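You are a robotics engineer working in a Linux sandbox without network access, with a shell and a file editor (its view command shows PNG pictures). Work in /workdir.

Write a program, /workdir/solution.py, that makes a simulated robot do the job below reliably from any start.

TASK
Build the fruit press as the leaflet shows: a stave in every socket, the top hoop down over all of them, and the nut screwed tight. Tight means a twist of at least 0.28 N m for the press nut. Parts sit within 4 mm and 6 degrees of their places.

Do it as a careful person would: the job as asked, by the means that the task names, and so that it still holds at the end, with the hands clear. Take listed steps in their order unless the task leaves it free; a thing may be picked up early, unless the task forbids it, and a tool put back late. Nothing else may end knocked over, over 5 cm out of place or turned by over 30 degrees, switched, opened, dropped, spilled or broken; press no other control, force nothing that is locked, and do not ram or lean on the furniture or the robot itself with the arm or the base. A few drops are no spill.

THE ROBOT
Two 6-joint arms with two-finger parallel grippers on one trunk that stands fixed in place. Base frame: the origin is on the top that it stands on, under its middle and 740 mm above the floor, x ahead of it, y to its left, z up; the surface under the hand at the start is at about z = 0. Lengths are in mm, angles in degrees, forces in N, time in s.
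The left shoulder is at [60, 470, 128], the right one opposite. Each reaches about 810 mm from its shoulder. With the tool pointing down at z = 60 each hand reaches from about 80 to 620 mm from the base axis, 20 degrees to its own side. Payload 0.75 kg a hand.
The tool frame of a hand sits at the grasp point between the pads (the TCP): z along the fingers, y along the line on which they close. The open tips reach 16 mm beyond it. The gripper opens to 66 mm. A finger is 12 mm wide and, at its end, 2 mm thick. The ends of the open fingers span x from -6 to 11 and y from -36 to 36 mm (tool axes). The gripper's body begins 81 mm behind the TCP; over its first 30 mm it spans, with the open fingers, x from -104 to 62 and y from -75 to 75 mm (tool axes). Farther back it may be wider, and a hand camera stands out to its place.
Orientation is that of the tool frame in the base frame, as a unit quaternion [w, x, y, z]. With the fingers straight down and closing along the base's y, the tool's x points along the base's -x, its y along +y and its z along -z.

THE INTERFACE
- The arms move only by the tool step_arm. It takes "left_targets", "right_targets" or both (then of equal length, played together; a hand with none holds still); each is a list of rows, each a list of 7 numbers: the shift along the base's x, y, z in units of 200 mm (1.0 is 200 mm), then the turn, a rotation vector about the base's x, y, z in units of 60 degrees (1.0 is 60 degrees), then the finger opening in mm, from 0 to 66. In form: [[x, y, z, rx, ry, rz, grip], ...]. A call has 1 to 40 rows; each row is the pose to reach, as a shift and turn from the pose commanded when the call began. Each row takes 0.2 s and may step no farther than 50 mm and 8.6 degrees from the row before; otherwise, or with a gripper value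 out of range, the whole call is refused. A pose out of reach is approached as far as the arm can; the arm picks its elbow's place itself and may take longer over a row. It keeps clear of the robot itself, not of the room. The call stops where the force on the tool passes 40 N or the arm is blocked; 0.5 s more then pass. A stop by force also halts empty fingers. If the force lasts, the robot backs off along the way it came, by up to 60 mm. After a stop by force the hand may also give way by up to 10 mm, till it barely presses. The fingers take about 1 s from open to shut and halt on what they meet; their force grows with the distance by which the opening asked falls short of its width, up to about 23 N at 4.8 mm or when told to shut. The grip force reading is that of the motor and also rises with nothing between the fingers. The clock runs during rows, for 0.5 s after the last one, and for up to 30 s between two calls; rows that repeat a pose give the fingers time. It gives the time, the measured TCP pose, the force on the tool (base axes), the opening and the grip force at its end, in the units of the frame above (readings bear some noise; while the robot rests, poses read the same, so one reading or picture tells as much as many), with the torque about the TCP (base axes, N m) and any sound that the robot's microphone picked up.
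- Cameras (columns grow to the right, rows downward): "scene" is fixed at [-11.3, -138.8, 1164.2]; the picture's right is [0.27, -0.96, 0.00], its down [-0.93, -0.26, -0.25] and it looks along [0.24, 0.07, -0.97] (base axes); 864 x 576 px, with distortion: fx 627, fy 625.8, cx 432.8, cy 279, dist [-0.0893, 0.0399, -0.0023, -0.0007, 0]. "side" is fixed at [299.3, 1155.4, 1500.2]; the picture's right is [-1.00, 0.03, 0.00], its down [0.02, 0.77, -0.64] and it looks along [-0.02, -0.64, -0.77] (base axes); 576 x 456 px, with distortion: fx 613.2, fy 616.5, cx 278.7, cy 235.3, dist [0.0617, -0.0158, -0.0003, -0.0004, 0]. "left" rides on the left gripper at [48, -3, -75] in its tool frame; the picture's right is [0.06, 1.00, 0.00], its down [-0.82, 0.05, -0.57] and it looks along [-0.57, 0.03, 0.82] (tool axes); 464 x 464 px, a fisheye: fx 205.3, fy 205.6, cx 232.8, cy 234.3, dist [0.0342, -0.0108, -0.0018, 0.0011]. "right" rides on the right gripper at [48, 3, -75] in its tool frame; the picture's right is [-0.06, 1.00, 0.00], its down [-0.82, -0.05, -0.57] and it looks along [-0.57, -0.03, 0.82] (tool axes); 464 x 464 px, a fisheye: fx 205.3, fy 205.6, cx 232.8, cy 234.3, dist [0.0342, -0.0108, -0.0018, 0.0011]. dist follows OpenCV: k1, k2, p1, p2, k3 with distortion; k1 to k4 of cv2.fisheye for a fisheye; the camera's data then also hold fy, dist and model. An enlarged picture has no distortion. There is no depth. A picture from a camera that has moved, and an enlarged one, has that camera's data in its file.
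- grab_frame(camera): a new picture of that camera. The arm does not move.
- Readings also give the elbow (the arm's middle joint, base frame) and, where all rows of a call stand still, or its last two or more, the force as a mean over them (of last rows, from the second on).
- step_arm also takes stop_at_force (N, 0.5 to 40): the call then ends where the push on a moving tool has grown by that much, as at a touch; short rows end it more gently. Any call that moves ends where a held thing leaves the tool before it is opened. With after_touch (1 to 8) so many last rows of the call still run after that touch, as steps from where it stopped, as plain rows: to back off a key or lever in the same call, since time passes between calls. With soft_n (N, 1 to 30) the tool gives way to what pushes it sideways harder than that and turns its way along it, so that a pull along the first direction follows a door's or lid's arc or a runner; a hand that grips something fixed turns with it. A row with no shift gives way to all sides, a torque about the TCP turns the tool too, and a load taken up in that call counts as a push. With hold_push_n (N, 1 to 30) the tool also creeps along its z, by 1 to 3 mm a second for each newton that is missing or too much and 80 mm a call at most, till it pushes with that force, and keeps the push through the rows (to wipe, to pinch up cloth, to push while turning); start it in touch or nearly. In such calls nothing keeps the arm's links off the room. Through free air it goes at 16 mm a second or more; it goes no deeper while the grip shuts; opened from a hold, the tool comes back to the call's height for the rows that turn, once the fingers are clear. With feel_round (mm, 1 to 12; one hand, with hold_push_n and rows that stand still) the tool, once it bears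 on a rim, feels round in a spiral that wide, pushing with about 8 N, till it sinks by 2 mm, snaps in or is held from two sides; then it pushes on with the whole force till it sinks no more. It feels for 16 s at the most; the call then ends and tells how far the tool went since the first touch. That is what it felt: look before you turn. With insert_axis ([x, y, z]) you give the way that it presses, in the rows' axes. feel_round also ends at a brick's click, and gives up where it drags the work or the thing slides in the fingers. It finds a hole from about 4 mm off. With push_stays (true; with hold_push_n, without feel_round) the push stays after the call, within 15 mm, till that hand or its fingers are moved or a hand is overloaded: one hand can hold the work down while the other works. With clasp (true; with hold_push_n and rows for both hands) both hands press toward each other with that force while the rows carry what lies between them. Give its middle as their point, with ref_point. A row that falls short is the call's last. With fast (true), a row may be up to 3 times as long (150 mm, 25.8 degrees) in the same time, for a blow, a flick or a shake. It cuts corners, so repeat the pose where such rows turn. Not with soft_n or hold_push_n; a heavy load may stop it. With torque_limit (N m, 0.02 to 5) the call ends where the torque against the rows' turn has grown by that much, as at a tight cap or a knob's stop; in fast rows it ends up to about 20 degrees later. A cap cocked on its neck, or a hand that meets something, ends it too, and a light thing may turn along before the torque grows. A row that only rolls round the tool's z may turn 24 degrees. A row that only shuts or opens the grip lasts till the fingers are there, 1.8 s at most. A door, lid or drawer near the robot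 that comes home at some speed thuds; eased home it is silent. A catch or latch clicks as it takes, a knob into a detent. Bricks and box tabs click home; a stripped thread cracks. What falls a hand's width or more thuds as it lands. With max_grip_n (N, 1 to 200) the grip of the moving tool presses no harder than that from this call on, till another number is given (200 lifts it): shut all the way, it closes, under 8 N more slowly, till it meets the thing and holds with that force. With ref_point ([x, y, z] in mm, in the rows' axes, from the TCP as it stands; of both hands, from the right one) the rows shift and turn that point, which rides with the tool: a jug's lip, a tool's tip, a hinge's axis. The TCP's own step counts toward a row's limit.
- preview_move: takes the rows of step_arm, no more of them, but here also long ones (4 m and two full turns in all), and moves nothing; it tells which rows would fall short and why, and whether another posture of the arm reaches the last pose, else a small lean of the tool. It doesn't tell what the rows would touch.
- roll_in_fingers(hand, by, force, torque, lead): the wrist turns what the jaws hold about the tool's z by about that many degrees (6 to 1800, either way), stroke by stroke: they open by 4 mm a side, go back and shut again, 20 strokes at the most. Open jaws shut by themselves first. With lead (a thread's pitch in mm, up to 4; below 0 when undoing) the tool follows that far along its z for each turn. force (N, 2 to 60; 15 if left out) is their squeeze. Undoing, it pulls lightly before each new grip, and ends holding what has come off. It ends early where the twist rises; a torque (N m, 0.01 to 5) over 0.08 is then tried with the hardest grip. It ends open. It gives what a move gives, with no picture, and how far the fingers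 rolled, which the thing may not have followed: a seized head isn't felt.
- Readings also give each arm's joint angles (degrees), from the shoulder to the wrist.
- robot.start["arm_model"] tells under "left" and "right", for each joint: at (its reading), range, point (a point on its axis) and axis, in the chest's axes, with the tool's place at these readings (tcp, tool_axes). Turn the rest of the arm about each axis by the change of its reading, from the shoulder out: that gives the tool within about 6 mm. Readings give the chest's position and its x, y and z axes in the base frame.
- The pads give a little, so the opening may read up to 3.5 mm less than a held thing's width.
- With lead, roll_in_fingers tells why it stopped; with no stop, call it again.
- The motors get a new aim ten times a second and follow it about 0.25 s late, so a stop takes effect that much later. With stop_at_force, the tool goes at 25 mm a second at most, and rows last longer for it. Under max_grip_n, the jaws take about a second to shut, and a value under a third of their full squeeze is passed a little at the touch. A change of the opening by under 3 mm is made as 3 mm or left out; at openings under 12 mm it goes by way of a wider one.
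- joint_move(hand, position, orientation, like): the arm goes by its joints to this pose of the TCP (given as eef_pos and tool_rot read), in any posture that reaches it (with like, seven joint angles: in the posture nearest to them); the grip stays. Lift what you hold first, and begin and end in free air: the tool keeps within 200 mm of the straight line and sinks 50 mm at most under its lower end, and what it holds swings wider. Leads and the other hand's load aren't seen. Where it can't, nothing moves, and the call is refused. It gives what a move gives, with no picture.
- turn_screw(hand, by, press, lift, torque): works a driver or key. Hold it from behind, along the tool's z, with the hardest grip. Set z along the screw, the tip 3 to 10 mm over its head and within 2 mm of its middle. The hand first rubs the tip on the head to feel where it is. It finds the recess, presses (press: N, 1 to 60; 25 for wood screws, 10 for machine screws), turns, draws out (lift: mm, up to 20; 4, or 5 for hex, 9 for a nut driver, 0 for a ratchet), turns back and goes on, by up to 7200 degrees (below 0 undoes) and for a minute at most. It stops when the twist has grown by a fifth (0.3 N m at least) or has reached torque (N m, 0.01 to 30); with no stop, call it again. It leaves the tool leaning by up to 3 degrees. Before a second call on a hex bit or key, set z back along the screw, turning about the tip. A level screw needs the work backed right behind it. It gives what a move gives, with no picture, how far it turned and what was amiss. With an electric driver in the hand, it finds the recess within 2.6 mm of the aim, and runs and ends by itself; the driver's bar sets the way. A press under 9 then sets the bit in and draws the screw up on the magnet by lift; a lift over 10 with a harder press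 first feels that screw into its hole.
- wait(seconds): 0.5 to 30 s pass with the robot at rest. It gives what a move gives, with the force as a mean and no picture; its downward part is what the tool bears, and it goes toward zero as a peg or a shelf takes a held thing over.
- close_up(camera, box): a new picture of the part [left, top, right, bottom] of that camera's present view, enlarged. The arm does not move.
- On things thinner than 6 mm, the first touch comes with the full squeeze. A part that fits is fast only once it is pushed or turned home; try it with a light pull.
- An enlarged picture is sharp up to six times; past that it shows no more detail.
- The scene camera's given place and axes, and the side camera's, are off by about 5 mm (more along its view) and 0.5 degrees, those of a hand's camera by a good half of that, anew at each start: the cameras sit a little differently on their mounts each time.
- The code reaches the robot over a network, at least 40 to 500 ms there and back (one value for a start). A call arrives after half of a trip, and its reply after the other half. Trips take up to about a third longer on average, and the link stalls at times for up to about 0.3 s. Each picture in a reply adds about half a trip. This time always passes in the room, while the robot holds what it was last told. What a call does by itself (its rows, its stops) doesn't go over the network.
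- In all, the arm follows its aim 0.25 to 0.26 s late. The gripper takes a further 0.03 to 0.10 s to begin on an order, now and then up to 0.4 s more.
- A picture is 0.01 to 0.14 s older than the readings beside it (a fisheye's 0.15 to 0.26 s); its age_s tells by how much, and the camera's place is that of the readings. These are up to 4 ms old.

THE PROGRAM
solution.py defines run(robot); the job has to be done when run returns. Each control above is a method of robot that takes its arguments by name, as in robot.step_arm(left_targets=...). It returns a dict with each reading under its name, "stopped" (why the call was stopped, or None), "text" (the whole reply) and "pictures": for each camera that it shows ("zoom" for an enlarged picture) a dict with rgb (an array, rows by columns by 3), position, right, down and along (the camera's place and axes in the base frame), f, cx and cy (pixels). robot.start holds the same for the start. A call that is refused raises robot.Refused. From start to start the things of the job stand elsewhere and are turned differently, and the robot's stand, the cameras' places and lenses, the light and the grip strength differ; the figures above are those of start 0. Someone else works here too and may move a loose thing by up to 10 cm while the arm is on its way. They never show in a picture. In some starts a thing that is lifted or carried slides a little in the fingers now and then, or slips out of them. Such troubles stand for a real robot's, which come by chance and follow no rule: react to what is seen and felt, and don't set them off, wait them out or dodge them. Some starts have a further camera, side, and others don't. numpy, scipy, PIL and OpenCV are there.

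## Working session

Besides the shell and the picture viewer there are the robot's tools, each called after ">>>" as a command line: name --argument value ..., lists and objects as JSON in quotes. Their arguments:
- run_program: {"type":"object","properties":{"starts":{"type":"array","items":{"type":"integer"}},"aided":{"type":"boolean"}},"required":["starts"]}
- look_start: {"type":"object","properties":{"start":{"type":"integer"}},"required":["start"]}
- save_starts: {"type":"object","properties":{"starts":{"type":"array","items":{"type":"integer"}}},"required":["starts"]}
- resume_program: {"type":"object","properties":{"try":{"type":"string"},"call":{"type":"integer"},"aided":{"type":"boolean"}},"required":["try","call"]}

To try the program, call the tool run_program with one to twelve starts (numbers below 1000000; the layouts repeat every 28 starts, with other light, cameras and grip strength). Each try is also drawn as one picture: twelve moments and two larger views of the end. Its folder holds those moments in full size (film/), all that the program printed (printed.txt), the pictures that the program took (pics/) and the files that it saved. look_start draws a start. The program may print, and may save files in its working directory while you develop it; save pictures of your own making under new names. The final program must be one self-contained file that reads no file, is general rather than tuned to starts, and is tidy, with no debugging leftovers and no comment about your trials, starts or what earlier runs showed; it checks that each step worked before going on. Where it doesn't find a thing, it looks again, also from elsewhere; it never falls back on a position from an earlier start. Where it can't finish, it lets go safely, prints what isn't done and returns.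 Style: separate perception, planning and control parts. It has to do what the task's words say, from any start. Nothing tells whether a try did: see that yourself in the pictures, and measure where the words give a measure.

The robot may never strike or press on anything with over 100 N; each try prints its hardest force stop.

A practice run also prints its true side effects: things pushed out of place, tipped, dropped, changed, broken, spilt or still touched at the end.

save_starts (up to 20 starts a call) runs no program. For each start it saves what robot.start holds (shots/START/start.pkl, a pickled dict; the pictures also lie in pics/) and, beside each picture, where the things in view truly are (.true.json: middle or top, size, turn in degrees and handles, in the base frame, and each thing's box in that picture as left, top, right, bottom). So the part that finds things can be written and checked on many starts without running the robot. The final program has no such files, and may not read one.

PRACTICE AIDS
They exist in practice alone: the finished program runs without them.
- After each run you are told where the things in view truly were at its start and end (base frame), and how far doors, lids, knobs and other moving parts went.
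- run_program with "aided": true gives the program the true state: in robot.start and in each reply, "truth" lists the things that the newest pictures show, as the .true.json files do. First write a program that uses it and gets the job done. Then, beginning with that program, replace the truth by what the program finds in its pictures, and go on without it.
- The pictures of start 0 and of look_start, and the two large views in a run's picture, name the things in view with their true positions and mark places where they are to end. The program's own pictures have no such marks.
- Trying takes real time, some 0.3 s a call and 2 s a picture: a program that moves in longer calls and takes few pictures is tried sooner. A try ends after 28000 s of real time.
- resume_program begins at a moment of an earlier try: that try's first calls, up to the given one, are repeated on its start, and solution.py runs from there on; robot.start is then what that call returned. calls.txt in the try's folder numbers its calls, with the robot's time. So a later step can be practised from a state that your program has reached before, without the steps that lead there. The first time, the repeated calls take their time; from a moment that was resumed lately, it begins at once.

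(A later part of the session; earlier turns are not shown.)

```bash
cd /workdir; cat src/42_search.py src/45_survey.py src/50_planning.py
```

```text
BINS = 8


def edge_fields(image):
    """For each of a few directions of an edge's normal, how near each pixel is to such an edge."""
    image = cv2.GaussianBlur(image, (0, 0), 0.6)
    dx, dy = cv2.Sobel(image, -1, 1, 0) / 8, cv2.Sobel(image, -1, 0, 1) / 8
    brightness = cv2.blur(image.mean(2), (7, 7))
    ways = [(float(np.cos(a)), float(np.sin(a))) for a in np.arange(BINS) * np.pi / BINS]
    strengths = [contrast(dx * x + dy * y, brightness) for x, y in ways]
    strongest = np.max(strengths, axis=0)
    fields = []
    for (x, y), strength in zip(np.round(ways).astype(int), strengths):
        across = np.zeros((3, 3), np.uint8)
        across[1, 1] = across[1 + y, 1 + x] = across[1 - y, 1 - x] = 1
        crest = (strength >= cv2.dilate(strength, across)) & (strength > 0.94 * strongest)
        marks = (np.clip((strength - 0.012) / 0.06, 0, 1) * crest).astype(np.float32)
        fields.append(cv2.GaussianBlur(cv2.dilate(marks, np.ones((3, 3))), (0, 0), 0.9))
    return np.array(fields)


def direction_bins(normals):
    return np.round(np.arctan2(normals[..., 1], normals[..., 0]) / np.pi * BINS).astype(int) % BINS


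def agreement(view, shrink, points, normals):
    """Mean nearness to an edge of the shrunk picture, for each row of points."""
    level = max(0, round(2 * np.log2(shrink)))
    size = np.round(view.size / 2 ** (level / 2)).astype(int)
    if level not in view.fields:
        view.fields[level] = edge_fields(cv2.resize(view.image, size, interpolation=cv2.INTER_AREA))
    pixels = view.pixels(points)
    x, y = np.moveaxis(((pixels + 0.5) * size / view.size).astype(int).clip(0, size - 1), -1, 0)
    return np.where(view.shows(pixels, 0), view.fields[level][direction_bins(normals), y, x], 0.25).mean(-1)


def thinned(array, count):
    return array[np.linspace(0, len(array) - 1, min(count, len(array))).astype(int)]


def home_in(view, shape, start, spread, others=(), pivot=None):
    """The pose within about twice the spread (three turns, three shifts) whose edges agree best."""
    rng = np.random.default_rng(0)
    pivot = start[:3, 3] if pivot is None else pivot
    edges, _, normals = visible_edges(view, shape, start, others)
    if len(edges) < 12:
        return start, 0.0
    points, normals = carry(start, thinned(edges[:, 0], 160)) - pivot, thinned(normals, 160)
    middle = points.mean(0) + pivot
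    lever = np.radians(norm(points).mean())
    spread, scale = np.asarray(spread, float), view.scale_at(middle)
    steps = np.r_[np.zeros((1, 6)), rng.normal(size=(2500, 6)) * spread]
    blur = max(spread[3:].max() / 3, 1.5 / scale)
    while True:
        for _ in range(2):
            turns = Rotation.from_rotvec(steps[:, :3], degrees=True).as_matrix()
            moved = points @ turns.transpose(0, 2, 1) + (pivot + steps[:, 3:])[:, None]
            scores = agreement(view, blur * scale / 1.5, moved, normals)
            order = np.argsort(0.004 * ((steps / spread) ** 2).sum(1) - scores)[:40]
            best, score = steps[order[0]], scores[order[0]]
            jitter = rng.normal(size=(40, 16, 6)) * np.minimum(spread / 2, 0.5 * blur / np.r_[[lever] * 3, 1, 1, 1])
            jitter[:, :, 3:] += rng.normal(size=(40, 16, 1)) * np.minimum(spread[3:] / 2, 1.5 * blur) * unit(middle - view.eye)
            jitter[:, 0] = 0
            steps = (steps[order][:, None] + jitter).reshape(-1, 6)
        if blur * scale < 3.2:
            return nudged(start, best, pivot), score
        blur /= 2


def measure(view, shape, start, spread, others=(), pivot=None):
    """Finds the shape near the start pose and fits it closely."""
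    near, _ = home_in(view, shape, start, spread, others, pivot)
    return fit_shape(view, shape, near, spread, 4, others, pivot, expected=start)


def table_grid(x_range, y_range, step):
    x, y = np.meshgrid(np.arange(*x_range, step), np.arange(*y_range, step))
    return np.stack([x, y, 0.0 * x], -1)


def table_colour(view):
    """The usual colour of the table top in this picture."""
    pixels = view.pixels(table_grid((0, 600), (-600, 600), 12))
    colours = view.sample(pixels[view.shows(pixels)])
    warmth = np.log((colours[:, 0] + 6) / (colours[:, 2] + 6))
    colours = colours[warmth <= np.median(warmth)]
    return np.median(colours[colours.sum(1) >= np.percentile(colours.sum(1), 30)], axis=0)


def likeness(colours, table, ranges):
    """From 0 to 1: how well colours fall into ranges of warmth, greenness and lightness."""
    red, green, blue = np.moveaxis(np.log((colours + 6) / (table + 6)), -1, 0)
    features = red - blue, green - (red + blue) / 2, (red + green + blue) / 3
    outside = sum((np.maximum(np.maximum(low - value, value - high), 0) / slack) ** 2
                  for value, (low, high), slack in zip(features, ranges, (0.12, 0.04, 0.2)))
    return np.exp(-0.5 * outside)


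def colour_match(view, kind, T):
    points = carry(T, kind.faces)
    pixels = view.pixels(points)
    seen = view.shows(pixels) & ~view.hidden(points) & ~view.hidden(points, [(kind.shape, T)], -2)
    return float(likeness(view.sample(pixels[seen]), view.table, kind.colour).mean()) if seen.any() else 0.0


def sweep(view, kind, x_range, y_range, count=4):
    """The likeliest poses of a thing that stands on the table within these ranges.

    The picture is laid flat at the heights of the thing's upper edges and faces,
    where trying every place is a matter of shifting it.
    """
    edges = kind.shape.edges[np.abs(kind.shape.edges[:, 1, 2]) < 0.1]
    for eye in circle(400, 1000, 4):
        edges = edges[~kind.shape.hides(edges[:, 0], eye, -0.25)]
    edges = thinned(edges, 80)
    size = norm(edges[:, 0, :2]).max()
    step = float(np.clip(size / 25, 2.0, 8))
    rim = int(size / step) + 2
    grid = table_grid(*[(low - rim * step, high + rim * step) for low, high in (x_range, y_range)], step)
    rows, columns = np.array(grid.shape[:2]) - 2 * rim
    smooth = cv2.GaussianBlur(view.image, (0, 0), 0.35 * step * view.scale_at(grid.mean((0, 1))))

    @functools.cache
    def flat(level):
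        pixels = view.pixels(grid + UP * 10 * level)
        return view.sample(pixels, smooth), view.shows(pixels)

    @functools.cache
    def fields(level):
        return np.where(flat(level)[1], edge_fields(flat(level)[0]), np.float32(0.25))

    @functools.cache
    def colour(level):
        return np.where(flat(level)[1], likeness(flat(level)[0], view.table, kind.colour), 0.3).astype(np.float32)

    def gathered(points, layer):
        total = np.zeros((rows, columns), np.float32)
        for i, (x, y, level) in enumerate(np.round(points / (step, step, 10)).astype(int)):
            total += layer(i, level)[rim + y:rim + y + rows, rim + x:rim + x + columns]
        return total / len(points)

    best, yaws = np.zeros((2, rows, columns), np.float32)
    for yaw in np.arange(0, kind.period or 1, np.degrees(2.5 * step / size)):
        R = about_z(yaw)
        bins = direction_bins(np.cross(edges[:, 1] @ R.T, UP))
        scores = (gathered(edges[:, 0] @ R.T, lambda i, level: fields(level)[bins[i]])
                  * np.sqrt(gathered(kind.faces @ R.T, lambda i, level: colour(level))))
        yaws[scores > best] = yaw
        best = np.maximum(best, scores)
    peaks = []
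    for _ in range(count):
        row, column = np.unravel_index(best.argmax(), best.shape)
        if best[row, column] > 0.12:
            peaks.append(upright(*grid[rim + row, rim + column], yaws[row, column]))
        cv2.circle(best, (int(column), int(row)), rim // 2, 0, -1)
    return peaks


def find_all(view, kind, x_range, y_range, others=()):
    """Poses at which the picture shows such a thing on the table, with a score each, the surest first."""
    found = []
    for T in sweep(view, kind, x_range, y_range):
        fit = measure(view, kind.shape, T, (0.4, 0.4, 3, 3, 3, 3), others)
        found.append((fit.support * np.sqrt(colour_match(view, kind, fit.pose)), fit.pose))
    return sorted(found, key=lambda pair: -pair[0])
TABLE_X, TABLE_Y = (-100, 760), (-720, 720)
STOCK = ((LEAFLET, 1), (RACK, 2), (TOP_HOOP, 1), (LOWER_HOOP, 1), (PLATE, 1), (STRAINER, 1), (BLOCK, 2), (NUT, 1), (WASHER, 1))


def flat(T, z=0.0):
    return upright(*T[:2, 3], z, yaw_of(T))


def survey(view):
    press = flat(find_all(view, PRESS, (100, 600), (-400, 400))[0][1])
    press = max((press @ upright(0, 0, 0, 36 * k) for k in range(5)), key=lambda T: colour_match(view, FEET, T))
    press = upright(*press[:2, 3], 0, wrap(yaw_of(press), 180))
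    found = []
    for kind, count in STOCK:
        poses = []
        for score, T in find_all(view, kind, TABLE_X, TABLE_Y):
            if all(norm(T[:2, 3] - U[:2, 3]) > (55 if kind is RACK else 20) for U in poses):
                poses.append(flat(T))
        found += [(kind, T) for T in poses[:count]]
    return press, found
# =============================================================================
# Planning: what stands where, and which grasps and ways are free
# =============================================================================

def skin(solid, spacing):
    """Points spread over a solid's surface."""
    if isinstance(solid, Tube):
        levels = np.linspace(solid.bottom, solid.top, int((solid.top - solid.bottom) / spacing) + 2)
        return np.concatenate([circle(radius, z, int(6.3 * radius / spacing) + 6)
                               for radius in (solid.inner, solid.outer) if radius for z in levels])
    points = []
    for triangle in solid.corners[ConvexHull(solid.corners).simplices]:
        n = int(norm(triangle - np.roll(triangle, 1, 0)).max() / spacing) + 1
        points.append(np.array([(i, j, n - i - j) for i in range(n + 1) for j in range(n + 1 - i)]) / n @ triangle)
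    points = np.concatenate(points)
    return points[np.unique(np.round(points / (0.6 * spacing)), axis=0, return_index=True)[1]]


HAND_BODY = Shape(box((-17, 17), (-76, 76), (-99, -76)), box((-34, 36), (-26, 26), (-135, -85)),
                  box((-22, 22), (-26, 26), (-215, -135)), box((25, 67), (-11, 11), (-92, -69)),
                  Hull([(x, y, z) for y in (-23, 23) for x, z in ((-53, -114), (-98, -92), (-109, -115), (-65, -137), (-34, -125))]))
PAD = np.array([3.4, 0.0, 11.0])
BODY_SKIN = np.concatenate([skin(solid, 11) for solid in HAND_BODY.solids])
FINGER_SKIN = np.concatenate([skin(solid, 4.5) for solid in finger_shape(1).solids])


def hand_skin(opening):
    return np.r_[FINGER_SKIN + np.outer(np.sign(FINGER_SKIN[:, 1]), (0, (opening - 1) / 2, 0)), BODY_SKIN]


@functools.cache
def part_skin(kind):
    return np.concatenate([skin(solid, 8) for solid in kind.shape.solids])


def limb(a, b, radius):
    """A rod from a to b, as a (shape, pose) pair."""
    z = unit(b - a)
    x = unit(np.cross(z, (0.31, 0.9, 0.3)))
    return Shape(Tube(0, radius, -0.6 * radius, norm(b - a) + 0.6 * radius)), pose(a, np.stack([x, np.cross(z, x), z], 1))


def arm_solids(linkage, q):
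    elbow, wrist, tool = linkage.frames(q)
    return [limb(linkage.shoulder, elbow, 55), limb(elbow, wrist, 50), (HAND_BODY, tool), (finger_shape(66), tool)]


def fixtures(shoulders):
    """The table, the camera mast and the feet of the arms."""
    mast = Shape(Tube(0, 49, 0, 55), Hull([(x - 0.2 * z, y, z) for x in (-30, 30) for y in (-27, 27) for z in (0, 700)]))
    foot = Shape(Tube(0, 110, 0, 20), Tube(0, 70, 0, 140), box((-210, 0), (-55, 55), (0, 75)))
    return [(mast, np.eye(4))] + [(foot, upright(*shoulder[:2])) for shoulder in shoulders]


def clearance(points, obstacles):
    """How far the points stay from the (shape, pose) pairs, up to 40 mm.  They may come right down to the table."""
    least = min(40.0, points[:, 2].min() + 8)
    for shape, T in obstacles:
        middle, radius = shape.bounds
        near = points[norm(points - carry(T, middle)) < radius + max(least, 0)]
        if len(near):
            least = min(least, shape.gap(carry(inverse(T), near)).min())
    return least


def grasp(point, across, tilt):
    """The tool's pose in a part's frame.

    The pads meet at the point and close along the direction across.  With a
    positive tilt the hand leans back to its camera's side.
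    """
    R = about_z(across - 90) @ about_y(-tilt) @ FINGERS_DOWN
    return pose(np.asarray(point, float) - R @ PAD, R)


def leaning(arm, T, pivot, least=0):
    """The posture for the tool pose, with the hand leant back about the pivot as far as the reach asks."""
    axis = unit(np.cross(T[:3, 3] - arm.linkage.shoulder, UP))
    for lean in range(least, 70, 2):
        q = arm.calibration.joints(nudged(T, np.r_[axis * lean, 0, 0, 0], pivot))
        if arm.linkage.room(q) > (4 if lean else 1):
            return q, lean
    raise Setback("a pose is out of reach")


def column(arm, q, height, point):
    """Postures from q on that lift a point of the tool straight up, slowly at first."""
    T = arm.calibration.tool(q)
    postures, risen, lean = [q], 0.0, 0
    while risen < height:
        risen = min(height, risen + np.clip(0.5 * risen, 5, 25))
        q, lean = leaning(arm, shifted(T, UP * risen), carry(T, point) + UP * risen, lean)
        postures.append(q)
    return postures


def swing(arm, start, goal):
    """Postures between two others, with all joints speeding up and slowing down together."""
    count = int(1.3 * len(arm.linkage.rows_between(start, goal))) + 2
    speeds = np.minimum(np.minimum(np.arange(count), np.arange(count)[::-1]) + 0.7, 2.5)
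    return list(start + np.outer(np.cumsum(speeds) / speeds.sum(), goal - start))


def route(arm, goal, points, point, obstacles):
    """The lowest free way to a posture: up, across and down.

    The points, in the tool's frame, cover the hand and what it holds.
    """
    def room(q):
        return clearance(carry(arm.calibration.tool(q), points), obstacles)

    ends = arm.q, goal
    lowest = [carry(arm.calibration.tool(q), points)[:, 2].min() for q in ends]
    snug = min(3.0, *[room(q) - 1.5 for q in ends])
    for level in (35, 70, 105, 140, 175, 215, 250, 290):
        up, down = [column(arm, q, level - low, point) for q, low in zip(ends, lowest)]
        across = swing(arm, up[-1], down[-1])
        if all(room(q) > 20 for q in across) and all(room(q) > snug for q in up + down):
            return up[1:] + across + down[-2::-1]
    raise Setback("there is no free way")
```

```bash
cd /workdir; cat src/52_moves.py src/60_control.py
```

```text
class Hold:
    """How a kind of part is taken: its width there, the opening to come with, and the grasps with a cost each."""

    def __init__(self, point, width, gape, sides, tilts):
        self.width, self.gape, self.release = width, gape, width + 8
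        self.grasps = [(abs(tilt - 5) / (12 if tilt >= 0 else 8), grasp(point, across, tilt)) for across in sides for tilt in tilts]


HOLDS = {
    STRAINER: Hold((0, 0, 10.5), 28, 56, [90], (0, 10, 20, 30)),
    LOWER_HOOP: Hold((67, 0, 12), 3.2, 28, [0, 180], (0, 10, 20, 30, 40)),
    STAVE: Hold((0, 0, STAVE_LENGTH - 11), 10, 26, [0], (-20, -10, 0, 10, 20, 30, 40)),
    TOP_HOOP: Hold((58.4, 0, 10), 20, 46, [0, 180], (0, 10, 20, 30, 40)),
    PLATE: Hold((0, 0, 20), 42, 66, [90], (0, 10, 20, 30)),
    BLOCK: Hold((0, 0, 31), 40, 66, [90], (-20, -10, 0, 10, 20, 30, 40)),
    WASHER: Hold((0, 0, 6.5), 38, 62, [90], (0, 10, 20, 30)),
    NUT: Hold((0, 0, 13), 32, 60, [90], (-10, 0, 10, 20, 30)),
}


class Thing:
    def __init__(self, kind, T):
        self.kind, self.pose, self.seat, self.rack = kind, T, None, None


class Seat:
    """A place for a part.  From the height entry on, its way down is guided."""

    def __init__(self, kind, T, entry):
        self.kind, self.pose, self.entry = kind, T, entry

    @property
    def on_spindle(self):
        return self.entry == SPINDLE_TOP


def leaflet_steps(press):
    """The seats, step by step."""
    def seat(kind, z, entry=SPINDLE_TOP, yaw=0.0, radius=0.0):
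        return Seat(kind, press @ upright(0, 0, z, yaw) @ upright(radius, 0), entry)

    staves = [seat(STAVE, FLOOR, SOCKET_TOP + 2, 36 * k, STAVE_CIRCLE) for k in range(-2, 8)]
    return [[seat(STRAINER, FLOOR)], [seat(LOWER_HOOP, 62, COLLAR_TOP + 1)], staves[:5], staves[5:],
            [seat(TOP_HOOP, 139, FLOOR + STAVE_LENGTH)], [seat(PLATE, 55)], [seat(BLOCK, 80, yaw=90)], [seat(BLOCK, 119)],
            [seat(WASHER, 158)], [seat(NUT, 167)]]


class World:
    """What is known of the things on the table."""

    def __init__(self, press, things, arms):
        self.press, self.things, self.arms = press, things, arms
        self.fixed = fixtures([arm.linkage.shoulder for arm in arms]) + [(PRESS.shape, press)]
        self.steps = leaflet_steps(press)

    def standing(self, *without):
        return [(thing.kind.shape, thing.pose) for thing in self.things if thing not in without and thing.pose is not None]

    def obstacles(self, *without):
        return self.fixed + self.standing(*without)

    def occupant(self, seat):
        return next((thing for thing in self.things if thing.seat is seat), None)


class Stance:
    """One way to have a part in the hand at some place: its pose, turned as suits the arm, and how far short the hand stops."""

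    def __init__(self, cost=np.inf, T=None, drop=0.0):
        self.cost, self.pose, self.drop = cost, T, drop


def strain(arm, T):
    """How awkward a tool pose is for the arm."""
    q = arm.calibration.joints(T)
    room = arm.linkage.room(q)
    return np.inf if room < 3 else 20 / room + (q[3] / 50) ** 2 + (q[5] / 100) ** 2


def best_stance(arm, kind, T, G, rise, opening, obstacles, drops=(0,)):
    """The easiest stance with the grasp G at the pose T, from which the hand can go straight up by rise."""
    turned = [T @ upright(0, 0, 0, yaw) for yaw in np.arange(0, 360, kind.period or 15)]
    strains = [max(strain(arm, U @ G), strain(arm, shifted(U @ G, UP * rise))) for U in turned]
    points, best = hand_skin(opening), Stance()
    for i in np.argsort(strains):
        for drop in drops:
            if strains[i] + drop / 25 >= best.cost:
                break
            gap = clearance(carry(shifted(turned[i] @ G, UP * drop), points), obstacles)
            cost = strains[i] + drop / 25 + max(0, 7 - gap) ** 2 / 8
            if gap > 1.5 and cost < best.cost:
                best = Stance(cost, turned[i], drop)
    return best


def takings(world, kind, T, without):
    """For each arm and grasp, the stance in which to take a part from the pose T."""
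    obstacles, hold = world.obstacles(*without), HOLDS[kind]
    return [best_stance(arm, kind, T, G, 35, hold.gape, obstacles) for arm in world.arms for _, G in hold.grasps]


def leavings(world, seat, without):
    """For each arm and grasp, the stance in which to leave a part at a seat."""
    obstacles, hold = world.obstacles(*without), HOLDS[seat.kind]
    rise = max(35, seat.entry + 10 - seat.pose[2, 3])
    drops = range(0, 76, 6) if seat.on_spindle else (0, 2.5, 5) if seat.kind is LOWER_HOOP else (0,)
    return [best_stance(arm, seat.kind, seat.pose, G, rise, hold.release, obstacles, drops)
            for arm in world.arms for _, G in hold.grasps]


class Move:
    """The cheapest way to carry a thing to a seat with one arm and one grasp."""

    def __init__(self, world, thing, seat, takes, leaves):
        options = list(itertools.product(world.arms, HOLDS[seat.kind].grasps))
        costs = [cost + take.cost + leave.cost for (_, (cost, _)), take, leave in zip(options, takes, leaves)]
        i = int(np.argmin(costs))
        self.thing, self.seat, self.cost, self.take, self.leave = thing, seat, costs[i], takes[i], leaves[i]
        self.arm, (_, self.grasp) = options[i]


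def way_stations(world, thing, takes, leaves):
    """Free places where a part can be set down to be taken anew, the handiest first."""
    if thing.kind is STAVE:
        return [seat for step in world.steps for seat in step if seat.kind is STAVE and not world.occupant(seat)]
    first, second = [world.arms[int(np.argmin([stance.cost for stance in stances])) * 2 // len(stances)].linkage.shoulder[:2]
                     for stances in (takes, leaves)]
    spots = table_grid((110, 600), (-480, 481), 30).reshape(-1, 3)
    spots = spots[np.argsort(np.abs(norm(spots[:, :2] - first) - 380) ** 3 + np.abs(norm(spots[:, :2] - second) - 380) ** 3)]
    radius, obstacles = thing.kind.shape.bounds[1], world.obstacles(thing)
    free = (spot for spot in spots if clearance(spot + np.r_[circle(radius, 20, 24), circle(radius / 2, 20)], obstacles) > 22)
    return [Seat(thing.kind, upright(*spot[:2], 0, yaw), 0.0) for spot in itertools.islice(free, 0, 12, 2)
            for yaw in ((0, 45, 90, 135) if thing.kind.period else (0,))]


def next_move(world, seat):
    """The move that brings a part to the seat, or else the first of two."""
    loose = [thing for thing in world.things if thing.kind is seat.kind and not thing.seat and thing.pose is not None]
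    takes = {thing: takings(world, seat.kind, thing.pose, [thing]) for thing in loose}
    leaves = leavings(world, seat, loose)
    best = min((Move(world, thing, seat, takes[thing], leaves) for thing in loose), key=lambda move: move.cost)
    least = best.cost
    if least > RELAY_COST:
        thing = min(loose, key=lambda thing: min(stance.cost for stance in takes[thing]))
        for station in way_stations(world, thing, takes[thing], leaves):
            first = Move(world, thing, station, takes[thing], leavings(world, station, [thing]))
            second = Move(world, thing, seat, takings(world, seat.kind, station.pose, [thing]), leaves)
            if first.cost + second.cost + RELAY_COST / 2 < least:
                best, least = first, first.cost + second.cost + RELAY_COST / 2
    if np.isinf(least):
        raise Setback(f"no arm can bring the {seat.kind.name} to its place")
    return best


RELAY_COST = 10.0
# =============================================================================
# Control: one arm
# =============================================================================

class Arm:
    """One arm: its readings, its commanded posture and the play between the two.

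    Friction lets each joint rest anywhere in a band round its command.  The
    band's middle and half width are tracked, and every move commands a joint
    beyond its goal by just that much.
    """

    STILL = np.array([0.02, 0.03, 0.03, 0.04, 0.04, 0.1])
    SCATTER = np.array([0.08, 0.15, 0.22, 0.1, 0.1, 0.15])

    def __init__(self, robot, hand):
        self.robot, self.hand = robot, hand
        start = robot.start
        self.linkage = Linkage(np.add(start["arm_model"][hand]["point"][1], start["chest position"]))
        self.read(start)
        self.fisheye = View(start["pictures"][hand])
        self.given_mount = inverse(self.reading) @ self.fisheye.camera
        self.calibration = Calibration(self.linkage, self.given_mount)
        self.command, self.opening, self.in_step = self.linkage.joints(self.reading), 66.0, False
        self.play = np.zeros((6, 2))
        self.doubt = np.tile(np.diag([0.2, 0.12]) ** 2, (6, 1, 1))
        self.stopped = None

    def read(self, reply):
        w, x, y, z = reply[self.hand + "_tool_rot"]
        self.reading = pose(reply[self.hand + "_eef_pos"], Rotation.from_quat([x, y, z, w]).as_matrix())
        q = np.array(reply[self.hand + "_joint angles"], float)[[0, 1, 3, 4, 5, 6]]
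        q *= [-1, 1, 1, -1, 1, -1] if self.hand == "left" else 1
        weights = np.r_[[1 / 0.06] * 3, [1 / 0.08] * 3]
        misfit = step_between(self.linkage.tool(q), self.reading, self.reading[:3, 3])
        rows = np.r_[self.linkage.jacobian(q) * weights[:, None], np.eye(6) / 0.04]
        self.q = q + np.linalg.lstsq(rows, np.r_[misfit * weights, np.zeros(6)], rcond=None)[0]
        self.width = reply[self.hand + "_grip_width"]
        self.torque = np.array(reply[self.hand + "_ft_torque"])
        self.reply = reply

    @property
    def tool(self):
        return self.calibration.tool(self.q)

    def look(self, points=None):
        """A picture of the hand's camera, enlarged on the points if there are any."""
        if points is None:
            picture = self.robot.grab_frame(camera=self.hand)["pictures"][self.hand]
        else:
            self.fisheye.camera = self.tool @ self.calibration.mount()
            picture = self.robot.close_up(camera=self.hand, box=self.fisheye.box_round(points))["pictures"]["zoom"]
        view = View(picture)
        misfit = step_between(self.linkage.tool(self.q), view.camera @ inverse(self.given_mount), self.linkage.tool(self.q)[:3, 3])
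        self.q = self.q + np.linalg.solve(self.linkage.jacobian(self.q), misfit)
        view.camera = self.tool @ self.calibration.mount()
        view.screens = [(finger_shape(self.width), self.tool)]
        return view

    def band(self, q):
        """Middle and half width of the range in which reading minus command comes to rest."""
        load = loads(q)
        middle = np.array([0, 0, 0.25, 0, 0.1, 0]) + np.array([0, 2.07, 0, 0.6, 0.36, 0]) * load
        half = np.array([0.14, 0.46 + 1.13 * abs(load[1]), 0.4, 0.12, 0.23, 0.24])
        return middle + self.play[:, 0], np.maximum(half + self.play[:, 1], 0.3 * half)

    def send(self, commands, opening=None, **options):
        """Plays joint commands as rows, with more put in where they are too far apart."""
        self.opening = self.opening if opening is None else opening
        rows = [q for a, b in zip([self.command, *commands], commands) for q in self.linkage.rows_between(a, b)]
        self.stopped = None
        while rows and not self.stopped:
            origin = self.linkage.tool(self.command)
            steps = [step_between(origin, self.linkage.tool(q), origin[:3, 3]) for q in rows[:40]]
            targets = [[*map(float, step[3:] / 200), *map(float, step[:3] / 60), float(self.opening)] for step in steps]
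            reply = self.robot.step_arm(**{self.hand + "_targets": targets}, **options)
            self.read(reply)
            self.command, rows = rows[len(steps) - 1], rows[40:]
            self.stopped = reply["stopped"] or ("out of reach" if "out of reach" in reply["text"] else None)
        if self.stopped:
            self.command, self.in_step = self.q - self.band(self.q)[0], False
        return not self.stopped

    def follow(self, path, opening=None, free=True, rest=1, **options):
        """Moves through postures.  In free air the outcome corrects the friction bands."""
        commands, command, last, way = [], self.command, self.q, np.zeros(6)
        for q in path:
            moves = np.abs(q - last) > self.STILL
            way, last = np.where(moves, np.sign(q - last), way), np.where(moves, q, last)
            middle, half = self.band(last)
            if not commands and len(path) > 1:
                commands.append(np.where(moves, self.q - middle + 0.7 * way * half, command))
            command = np.where(way != 0, last - middle + way * half, command)
            commands.append(command.clip(JOINT_LOW + [2, 2, 12, 2, 2, 2], JOINT_HIGH - 2))
        before = self.q
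        arrived = self.send(commands + commands[-1:] * rest, opening, **options)
        if arrived and free:
            self.learn(way, min(np.abs(self.q - before).max(), 40))
        return arrived

    def learn(self, way, travel):
        self.doubt += np.diag([0.02 + 0.002 * travel, 0.005 + 0.001 * travel]) ** 2
        middle, half = self.band(self.q)
        for j in np.flatnonzero(way):
            sight = np.array([1.0, -way[j]])
            gain = self.doubt[j] @ sight / (sight @ self.doubt[j] @ sight + (0.8 * self.SCATTER[j]) ** 2)
            self.play[j] += gain * (self.q[j] - self.command[j] - middle[j] + way[j] * half[j])
            self.doubt[j] -= np.outer(gain, sight @ self.doubt[j])

    def fall_in_step(self):
        """Makes the commanded posture known again, by a joint move on the spot."""
        T = self.linkage.tool(self.command)
        x, y, z, w = Rotation.from_matrix(T[:3, :3]).as_quat()
        self.read(self.robot.joint_move(hand=self.hand, position=[float(v) for v in T[:3, 3]],
                                        orientation=[float(v) for v in (w, x, y, z)], like=self.reply[self.hand + "_joint angles"]))
        self.in_step = True

    def slide(self, T, pace=6.0, **options):
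        """Moves the tool along a straight line, pace mm a row."""
        start = self.tool
        step = step_between(start, T, start[:3, 3])
        count = int(max(norm(step[3:]) / pace, norm(step[:3]) / 4)) + 1
        path = [self.calibration.joints(blend(start, T, (i + 1) / count)) for i in range(count)]
        if any(q is None for q in path):
            raise Setback("a pose is out of reach")
        return self.follow(path, **options)

    def trim(self, T, point, side, height=2.0, angle=1.0, along=UP, tries=7):
        """Brings a point of the tool within side, height (taken along a direction) and angle of its place.

        Every joint that is moved lands a little off, so only those move that are worth it.
        """
        weights = np.eye(6) / angle
        weights[3:, 3:] = np.eye(3) / side + np.outer(along, along) * (1 / height - 1 / side)
        for _ in range(tries):
            pivot = carry(self.tool, point)
            miss = weights @ step_between(self.tool, T, pivot)
            if norm(miss) < 1:
                return True
            slopes = weights @ self.linkage.jacobian(self.q, carry(self.linkage.tool(self.q), point))
            choices = []
            for used in list(itertools.product((0, 1), repeat=6))[1:]:
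                part = slopes * used
                change = np.linalg.solve(part.T @ part + 0.01 * np.eye(6), part.T @ miss)
                left = np.sum((miss - part @ change) ** 2)
                choices.append((left + 0.35 * np.sum((part * self.SCATTER) ** 2), tuple(change)))
            if not self.follow([self.q + min(choices)[1]]):
                break
        return False

    def grip(self, opening):
        """Sets the fingers' opening with the arm at ease, pushing on nothing."""
        self.doubt[1:3, 0, 0] += 0.15 ** 2
        return self.send([self.q - self.band(self.q)[0]] * 2, opening)
```

```bash
cd /workdir; cat src/70_job.py dev/hooks.py dev/build.py dev/dv.py
```

```text
# =============================================================================
# Control: the job
# =============================================================================

ORIGIN = np.zeros(3)


class Builder:
    def __init__(self, robot):
        self.robot = robot
        self.arms = [Arm(robot, "left"), Arm(robot, "right")]
        self.busy = None
        self.held, self.in_hand = None, None
        press, found = survey(View(robot.start["pictures"]["scene"]))
        things = []
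        for kind, T in found:
            things.append(Thing(EMPTY_RACK if kind is RACK else kind, T))
            if kind is RACK:
                rack = things[-1]
                for k in range(-2, 3):
                    things.append(Thing(STAVE, T @ upright(RACK_PITCH * k, 0, RACK_FLOOR)))
                    things[-1].rack = rack
        self.world = World(press, things, self.arms)

    # ---- getting about

    def travel(self, arm, q, opening=None):
        """Goes to a posture by a free way, once the other arm is out of it."""
        other = self.arms[arm is self.arms[0]]
        if self.busy is other:
            self.park(other)
        self.busy = arm
        points, point = hand_skin(max(arm.width, opening or 0)), PAD
        if self.held:
            points, point = np.r_[points, carry(self.in_hand, part_skin(self.held.kind))], self.in_hand[:3, 3]
        obstacles = self.world.obstacles(self.held) + arm_solids(other.linkage, other.q)
        if not arm.follow(route(arm, q, points, point, obstacles), opening, rest=2):
            raise Setback(f"the arm was stopped on its way: {arm.stopped}")
        if not arm.in_step:
            arm.fall_in_step()

    def park(self, arm):
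        self.travel(arm, np.array([0, -19, 91, 0, 108, 0.0]), 66)
        self.busy = None

    # ---- looking

    def see_fingers(self, arm):
        """Measures where the camera sits against the fingertips."""
        arm.grip(44)
        view = arm.look(carry(arm.tool, [(3, -30, 16), (3, 30, 16), (15, -40, -15), (15, 40, -15)]))
        view.screens = []
        fit = measure(view, finger_shape(arm.width), arm.tool, (0.4, 0.4, 0.4, 3, 3, 3), pivot=carry(arm.tool, (0, 0, 16)))
        arm.calibration.seat = inverse(fit.pose) @ view.camera

    def see_press(self, arm):
        """Takes the arm's bearings from the press."""
        press, view = self.world.press, arm.look()
        pivot = carry(press, (0, 0, 60))
        others = self.world.standing(self.held) + ([(self.held.kind.shape, arm.tool @ self.in_hand)] if self.held else [])
        if arm.calibration.sightings:
            fit = measure(view, PRESS.shape, press, (1, 1, 1, 4, 4, 3), others, pivot)
        else:
            T = find_all(view, PRESS, press[0, 3] + np.array([-70, 70]), press[1, 3] + np.array([-70, 70]))[0][1]
            T = T @ upright(0, 0, 0, -36 * round((yaw_of(T) - yaw_of(press)) / 36))
            fit = max((measure(view, PRESS.shape, T @ upright(0, 0, 0, yaw), (3, 3, 1.5, 4, 4, 10), pivot=pivot)
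                       for yaw in (-7.2, 0, 7.2)), key=lambda fit: fit.support)
        if fit.support < 0.5:
            raise Setback("the press is not seen")
        arm.calibration.add_sighting(arm.q, press @ inverse(fit.pose) @ view.camera, fit.information, pivot)
        return view

    def calibrate(self, arm):
        self.see_fingers(arm)
        middle = carry(self.world.press, (0, 0, 50))
        for tilt, roll, side in ((15, 0, 0), (20, 80, 12), (35, -10, 0), (15, -80, -12)):
            R = (about_z(heading(middle - arm.linkage.shoulder)) @ turn((side, 0, 0)) @ about_y(-tilt) @ about_z(roll)
                 @ FINGERS_DOWN)
            self.travel(arm, leaning(arm, pose(middle + R[:, 2] * 200 / R[2, 2], R), middle)[0], 66)
            self.see_press(arm)

    def see(self, arm, thing, spread, shape=None):
        """The pose of a thing near where it is thought to be, or None."""
        shape = shape or thing.kind.shape
        corners = np.concatenate([solid.corners for solid in shape.solids])
        view = arm.look(carry(thing.pose, corners + 2 * spread[3] * np.sign(corners) * (1, 1, 0)))
        fit = measure(view, shape, thing.pose, spread, self.world.obstacles(thing, *[t for t in self.world.things if t.rack is thing]))
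        return fit.pose if fit.support > 0.45 else None

    def see_held(self, arm):
        """Measures how the part sits in the fingers."""
        kind = self.held.kind
        view = arm.look(carry(arm.tool @ self.in_hand, part_skin(kind)))
        fit = measure(view, kind.shape, arm.tool @ self.in_hand, kind.spread(3, 2, 1.5, 1.5), pivot=carry(arm.tool, PAD))
        if fit.support < 0.4:
            raise Setback(f"the {kind.name} is not seen in the hand")
        self.in_hand = inverse(arm.tool) @ fit.pose

    def locate(self, arm, thing, side):
        """Finds a standing thing anew and takes the arm's height from it."""
        T = self.see(arm, thing, thing.kind.spread(0.5, side / 2, side, min(side, 3)))
        if T is None:
            raise Setback(f"the {thing.kind.name} is not where it was")
        thing.pose = flat(T, thing.pose[2, 3])
        arm.calibration.local = thing.pose @ inverse(T) @ arm.calibration.local

    def locate_rack(self, arm, rack):
        T = self.see(arm, rack, (0.5, 0.5, 2, 8, 8, 3), RACK.shape)
        if T is None:
            raise Setback("a rack is not where it was")
        change, rack.pose = flat(T) @ inverse(rack.pose), flat(T)
        for thing in self.world.things:
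            if thing.rack is rack:
                thing.pose, thing.rack = change @ thing.pose, None

    # ---- taking and leaving

    def take(self, move):
        arm, thing, G, hold = move.arm, move.thing, move.grasp, HOLDS[move.thing.kind]
        thing.pose = move.take.pose
        above = shifted(thing.pose @ G, UP * 50)
        self.travel(arm, leaning(arm, above, carry(above, PAD))[0], hold.gape)
        if thing.rack:
            self.locate_rack(arm, thing.rack)
        self.locate(arm, thing, 4 if thing.kind is STAVE else 8)
        arm.slide(shifted(thing.pose @ G, UP * 22), 14, rest=0)
        arm.slide(shifted(thing.pose @ G, UP * 2), 7)
        self.locate(arm, thing, 1.5)
        arm.trim(thing.pose @ G, PAD, 1.4, 1.5, 2)
        self.in_hand = inverse(arm.tool) @ thing.pose
        arm.grip(0)
        if not hold.width - 4.5 < arm.width < hold.width + 3:
            raise Setback(f"the {thing.kind.name} was missed")
        self.in_hand[1, 3] = inverse(G)[1, 3]
        self.held = thing
        arm.slide(shifted(arm.tool, UP * 32), 6)
        self.see_held(arm)

    def vantage(self, arm, seat, T):
        """The tool pose near T from which the press shows best past the hand and its load."""
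        def worth(U):
            view = arm.fisheye
            view.camera, view.screens = U @ arm.calibration.mount(), [(finger_shape(arm.width), U), (self.held.kind.shape, U @ self.in_hand)]
            top = carry(self.world.press, circle(9, SPINDLE_TOP))
            clear = (view.shows(view.pixels(top), 15) & ~view.hidden(top)).mean()
            return len(visible_edges(view, PRESS.shape, self.world.press, self.world.standing(self.held))[0]) + 600 * clear

        ahead = unit(T[:3, 0] * (1, 1, 0))
        shifts = [-ahead * a + np.cross(ahead, UP) * b for a in (0, 25, 40, 55) for b in (-50, -25, 0, 25, 50)]
        return shifted(T, max(shifts, key=lambda shift: worth(shifted(T, shift)) - 3 * norm(shift)))

    def tool_for(self, T, z):
        """The tool pose that has the held part over the pose T at the height z."""
        return shifted(T, UP * (z - T[2, 3])) @ inverse(self.in_hand)

    def height(self, arm):
        return (arm.tool @ self.in_hand)[2, 3]

    def enter(self, arm, T, entry, side):
        """Lines the part up just over its entry and lowers it in by the shoulder alone, which keeps it in line."""
        point = self.in_hand[:3, 3]
        q = arm.calibration.joints(self.tool_for(T, entry))
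        if q is None:
            raise Setback("a pose is out of reach")
        way = arm.linkage.jacobian(q, carry(arm.linkage.tool(q), point))[3:, 1]
        down = np.eye(6)[1] / -way[2]
        hover = arm.calibration.tool(q - 6 * down)
        arm.slide(hover, free=False)
        arm.trim(hover, point, side, 3, 1.2, unit(way))
        depth = self.height(arm) - max(entry - 9, T[2, 3])
        arm.follow([arm.q + down * depth * share for share in (0.25, 0.5, 0.75, 1)], free=False)
        return self.height(arm) < max(entry - 5, T[2, 3] + 2.5)

    def leave(self, move):
        arm, thing, seat, T = move.arm, move.thing, move.seat, move.leave.pose
        if seat.on_spindle:
            above = self.vantage(arm, seat, self.tool_for(T, seat.entry + 26))
        else:
            above = self.tool_for(T, seat.entry + (30 if seat.kind is STAVE else 20))
        for attempt in range(5):
            self.travel(arm, leaning(arm, above, carry(above, self.in_hand[:3, 3]))[0]) if attempt == 0 else arm.slide(above)
            self.see_held(arm)
            if not seat.entry:
                break
            self.see_press(arm)
            arm.slide(self.tool_for(T, seat.entry + (24 if seat.kind is STAVE else 16)), 15)
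            if self.enter(arm, T, seat.entry, 0.4 if seat.on_spindle else 0.7):
                break
            arm.slide(shifted(arm.tool, UP * 12))
            above = arm.calibration.tool(leaning(arm, above, carry(above, self.in_hand[:3, 3]))[0])
        else:
            raise Setback(f"the {thing.kind.name} did not go in")
        if thing.kind is NUT and seat.entry:
            return
        arm.slide(self.tool_for(T, T[2, 3] + (move.leave.drop or -1.5)), 8, free=False)
        arm.grip(HOLDS[thing.kind].release)
        thing.pose, self.held = T, None
        arm.slide(shifted(arm.tool, UP * 24), 6)
        if seat.entry:
            seen = self.see(arm, thing, thing.kind.spread(1.5, 2, 1.5, 5))

    def build(self):
        for arm in self.arms:
            self.calibrate(arm)
        for step in self.world.steps:
            for seat in sorted(step, key=lambda seat: -norm(seat.pose[:3, 3] - self.arms[0].linkage.shoulder)):
                self.fill(seat)

    def fill(self, seat):
        while not self.world.occupant(seat):
            move = next_move(self.world, seat)
            self.take(move)
            self.leave(move)
            if move.seat is seat:
                move.thing.seat = seat


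def run(robot):
    Builder(robot).build()
import pickle, time, traceback, copy
np.set_printoptions(precision=1,suppress=True,linewidth=200)
LOG=[]; OUT=open('log.txt','w'); STATE=dict(calls=0,clock=0,depth=0,b=None)
def note(*a): print(*a,file=OUT,flush=True)
_NAMES={id(k.shape):n for n,k in list(globals().items()) if isinstance(k,Kind)}
def keep(name,view,**k):
    LOG.append(dict(name=name,image=view.image.astype(np.uint8),camera=view.camera.copy(),focal=view.focal,centre=view.centre,lens=view.lens,distortion=view.distortion,**k)); return view
_measure=measure
def measure(view,shape,start,spread,others=(),pivot=None,**k):
    f=_measure(view,shape,start,spread,others,pivot,**k)
    if view.lens!='radial':
        n=_NAMES.get(id(shape),'other'); px=visible_edges(view,shape,f.pose,others)[1]
        keep(n,view,pose=f.pose,start=start,spread=spread,px=px,support=f.support,pivot=pivot,others=[(_NAMES[id(s)],T) for s,T in others if id(s) in _NAMES],screens=[T for s,T in view.screens],width=STATE.get('width'))
        note('    #%d %s %.2f n%d'%(len(LOG)-1,n,f.support,f.count),step_between(start,f.pose,start[:3,3] if pivot is None else pivot))
    return f
class Spy:
    def __init__(s,r): s.r=r; s.start=r.start; s.Refused=r.Refused
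    def __getattr__(s,n):
        def f(**k):
            STATE['calls']+=1; r=getattr(s.r,n)(**k); STATE['clock']=r.get('clock') or STATE['clock']
            if r.get('stopped') or 'sound' in r.get('text','') or 'out of reach' in r.get('text',''): note('    !',n,r.get('stopped'),'|',r['text'].split('chest axes')[-1][40:400].replace('\n',' '),r.get('sound'))
            return r
        return f
def where(arm):
    b=STATE['b']; T=arm.tool@b.in_hand if b.held else arm.tool
    return '%s %s lean %.1f w%.1f c%d t%.0f'%(arm.hand[0],carry(inverse(b.world.press),T[:3,3]),lean_of(T if b.held else T@pose(ORIGIN,FINGERS_DOWN)),arm.width,STATE['calls'],STATE['clock'])
def spy(cls,name):
    g=getattr(cls,name)
    def f(self,*a,**k):
        c=STATE['calls']
        if name=='look': STATE['width']=self.width; return g(self,*a,**k)
        r=g(self,*a,**k); arm=self if cls is Arm else a[0]
        extra=''
        if name in('trim','slide'): extra=step_between(arm.tool,a[0],carry(arm.tool,a[1] if name=='trim' else PAD))
        note('  %s%s %s +%d'%(name,'' if r is None else '=%s'%r,where(arm),STATE['calls']-c),extra); return r
    setattr(cls,name,f)
for n in('trim','slide','grip','look'): spy(Arm,n)
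for n in('travel','enter'): spy(Builder,n)
_follow=Arm.follow; MOVES=[]
def follow(self,path,*a,**k):
    q,u=self.q.copy(),self.command.copy(); r=_follow(self,path,*a,**k); MOVES.append((self.hand,len(path),k.get('free',True),q,u,path[-1],self.q.copy(),self.command.copy(),self.play.copy(),STATE['clock'])); return r
Arm.follow=follow
_next=next_move
def next_move(world,seat):
    t=time.process_time(); m=_next(world,seat)
    note('MOVE %s %s tilt %d cost %.1f drop %g %s from %s to %s (%.1fs)'%(seat.kind.name,m.arm.hand,round(np.degrees(np.arctan2(-m.grasp[2,0],-m.grasp[2,2]))),m.cost,m.leave.drop,'' if m.seat is seat else 'RELAY',m.thing.pose[:3,3],carry(inverse(world.press),m.seat.pose[:3,3]),time.process_time()-t)); return m
_fill=Builder.fill
def checkpoint(b):
    note('CHECKPOINT call %d'%STATE['calls'])
    A=[{k:v for k,v in a.__dict__.items() if k not in('robot','fisheye','reply','calibration','linkage')} for a in b.arms]
    C=[{k:v for k,v in a.calibration.__dict__.items() if k!='linkage'} for a in b.arms]; seats=[s for st in b.world.steps for s in st]; th=b.world.things
    W=[(_NAMES[id(t.kind.shape)],t.pose,seats.index(t.seat) if t.seat else None,th.index(t.rack) if t.rack else None) for t in th]
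    pickle.dump(dict(A=A,C=C,W=W,press=b.world.press,busy=b.arms.index(b.busy) if b.busy else None,calls=STATE['calls'],start=STATE['start']),open('state_%d.pkl'%STATE['calls'],'wb'))
def restore(robot,path):
    d=pickle.load(open(path,'rb')); now=robot.start; robot.start=d['start']; STATE['start']=d['start']; b=Builder.__new__(Builder); b.robot=robot; b.arms=[Arm(robot,'left'),Arm(robot,'right')]
    for a,A,C in zip(b.arms,d['A'],d['C']): a.__dict__.update(A); a.calibration.__dict__.update(C)
    b.world=World(d['press'],[Thing(globals()[n],T) for n,T,_,_ in d['W']],b.arms); seats=[s for st in b.world.steps for s in st]
    for t,(_,_,s,r) in zip(b.world.things,d['W']): t.seat=None if s is None else seats[s]; t.rack=None if r is None else b.world.things[r]
    b.busy=None if d['busy'] is None else b.arms[d['busy']]; b.held=b.in_hand=None; STATE['calls']=d['calls']; return b
def fill(self,seat):
    if not self.world.occupant(seat): checkpoint(self)
    return _fill(self,seat)
Builder.fill=fill
_init=Builder.__init__
def init(self,robot): STATE['b']=self; STATE['start']={k:v for k,v in robot.start.items()}; _init(self,robot)
Builder.__init__=init
_run=run
def run(robot):
    robot=Spy(robot)
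    try: globals().get('experiment',_run)(robot)
    except Exception: traceback.print_exc(limit=-3,file=OUT); print(traceback.format_exc(limit=-2))
    finally: OUT.flush(); pickle.dump(LOG,open('log.pkl','wb')); pickle.dump(MOVES,open('moves.pkl','wb'))
import glob,sys
files=sorted(glob.glob('/workdir/src/*.py'))
txt='\n\n'.join(open(f).read() for f in files)
open('/workdir/dev/lib.py','w').write(txt)
for f in sys.argv[1:]: txt+='\n\n'+open(f).read()
open('/workdir/solution.py','w').write(txt)
compile(txt,'solution.py','exec')
import sys; sys.path.insert(0,'/workdir/dev')
from fitgeo import *; import pickle,glob
def mkview(e):
    c=e['camera']; v=View(dict(right=c[:3,0],down=c[:3,1],along=c[:3,2],position=c[:3,3],rgb=e['image'],f=e['focal'][0],fy=e['focal'][1],cx=e['centre'][0],cy=e['centre'][1],model=e['lens'],dist=e['distortion'])); return v
def getlog(n,start=None): return pickle.load(open(glob.glob('/workdir/runs/%03d_start%s/log.pkl'%(n,'*' if start is None else start))[0],'rb'))
def show(L,idx,cols=4,h=400,scale=1,dots=True):
    ims=[]
    for i in idx:
        e=L[i]; im=cv2.resize(e['image'],None,fx=scale,fy=scale,interpolation=cv2.INTER_CUBIC)
        if dots:
            for p in e.get('px',[]): cv2.circle(im,tuple(int(round(c*16)) for c in (p+.5)*scale-.5),10,(0,255,0),-1,cv2.LINE_AA,4)
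        ims.append(im)
    sheet(ims,['%d %s %.2f'%(i,L[i]['name'],L[i].get('support',0)) for i in idx],cols=cols,h=h)
if __name__=='__main__':
    a=sys.argv[1].split(':'); L=getlog(int(a[0]),a[1] if len(a)>1 else None); idx=[int(x) for x in sys.argv[2:]]; show(L,idx,cols=min(4,len(idx)),h=400 if len(idx)>3 else 560,scale=1 if len(idx)>3 else 2)
```

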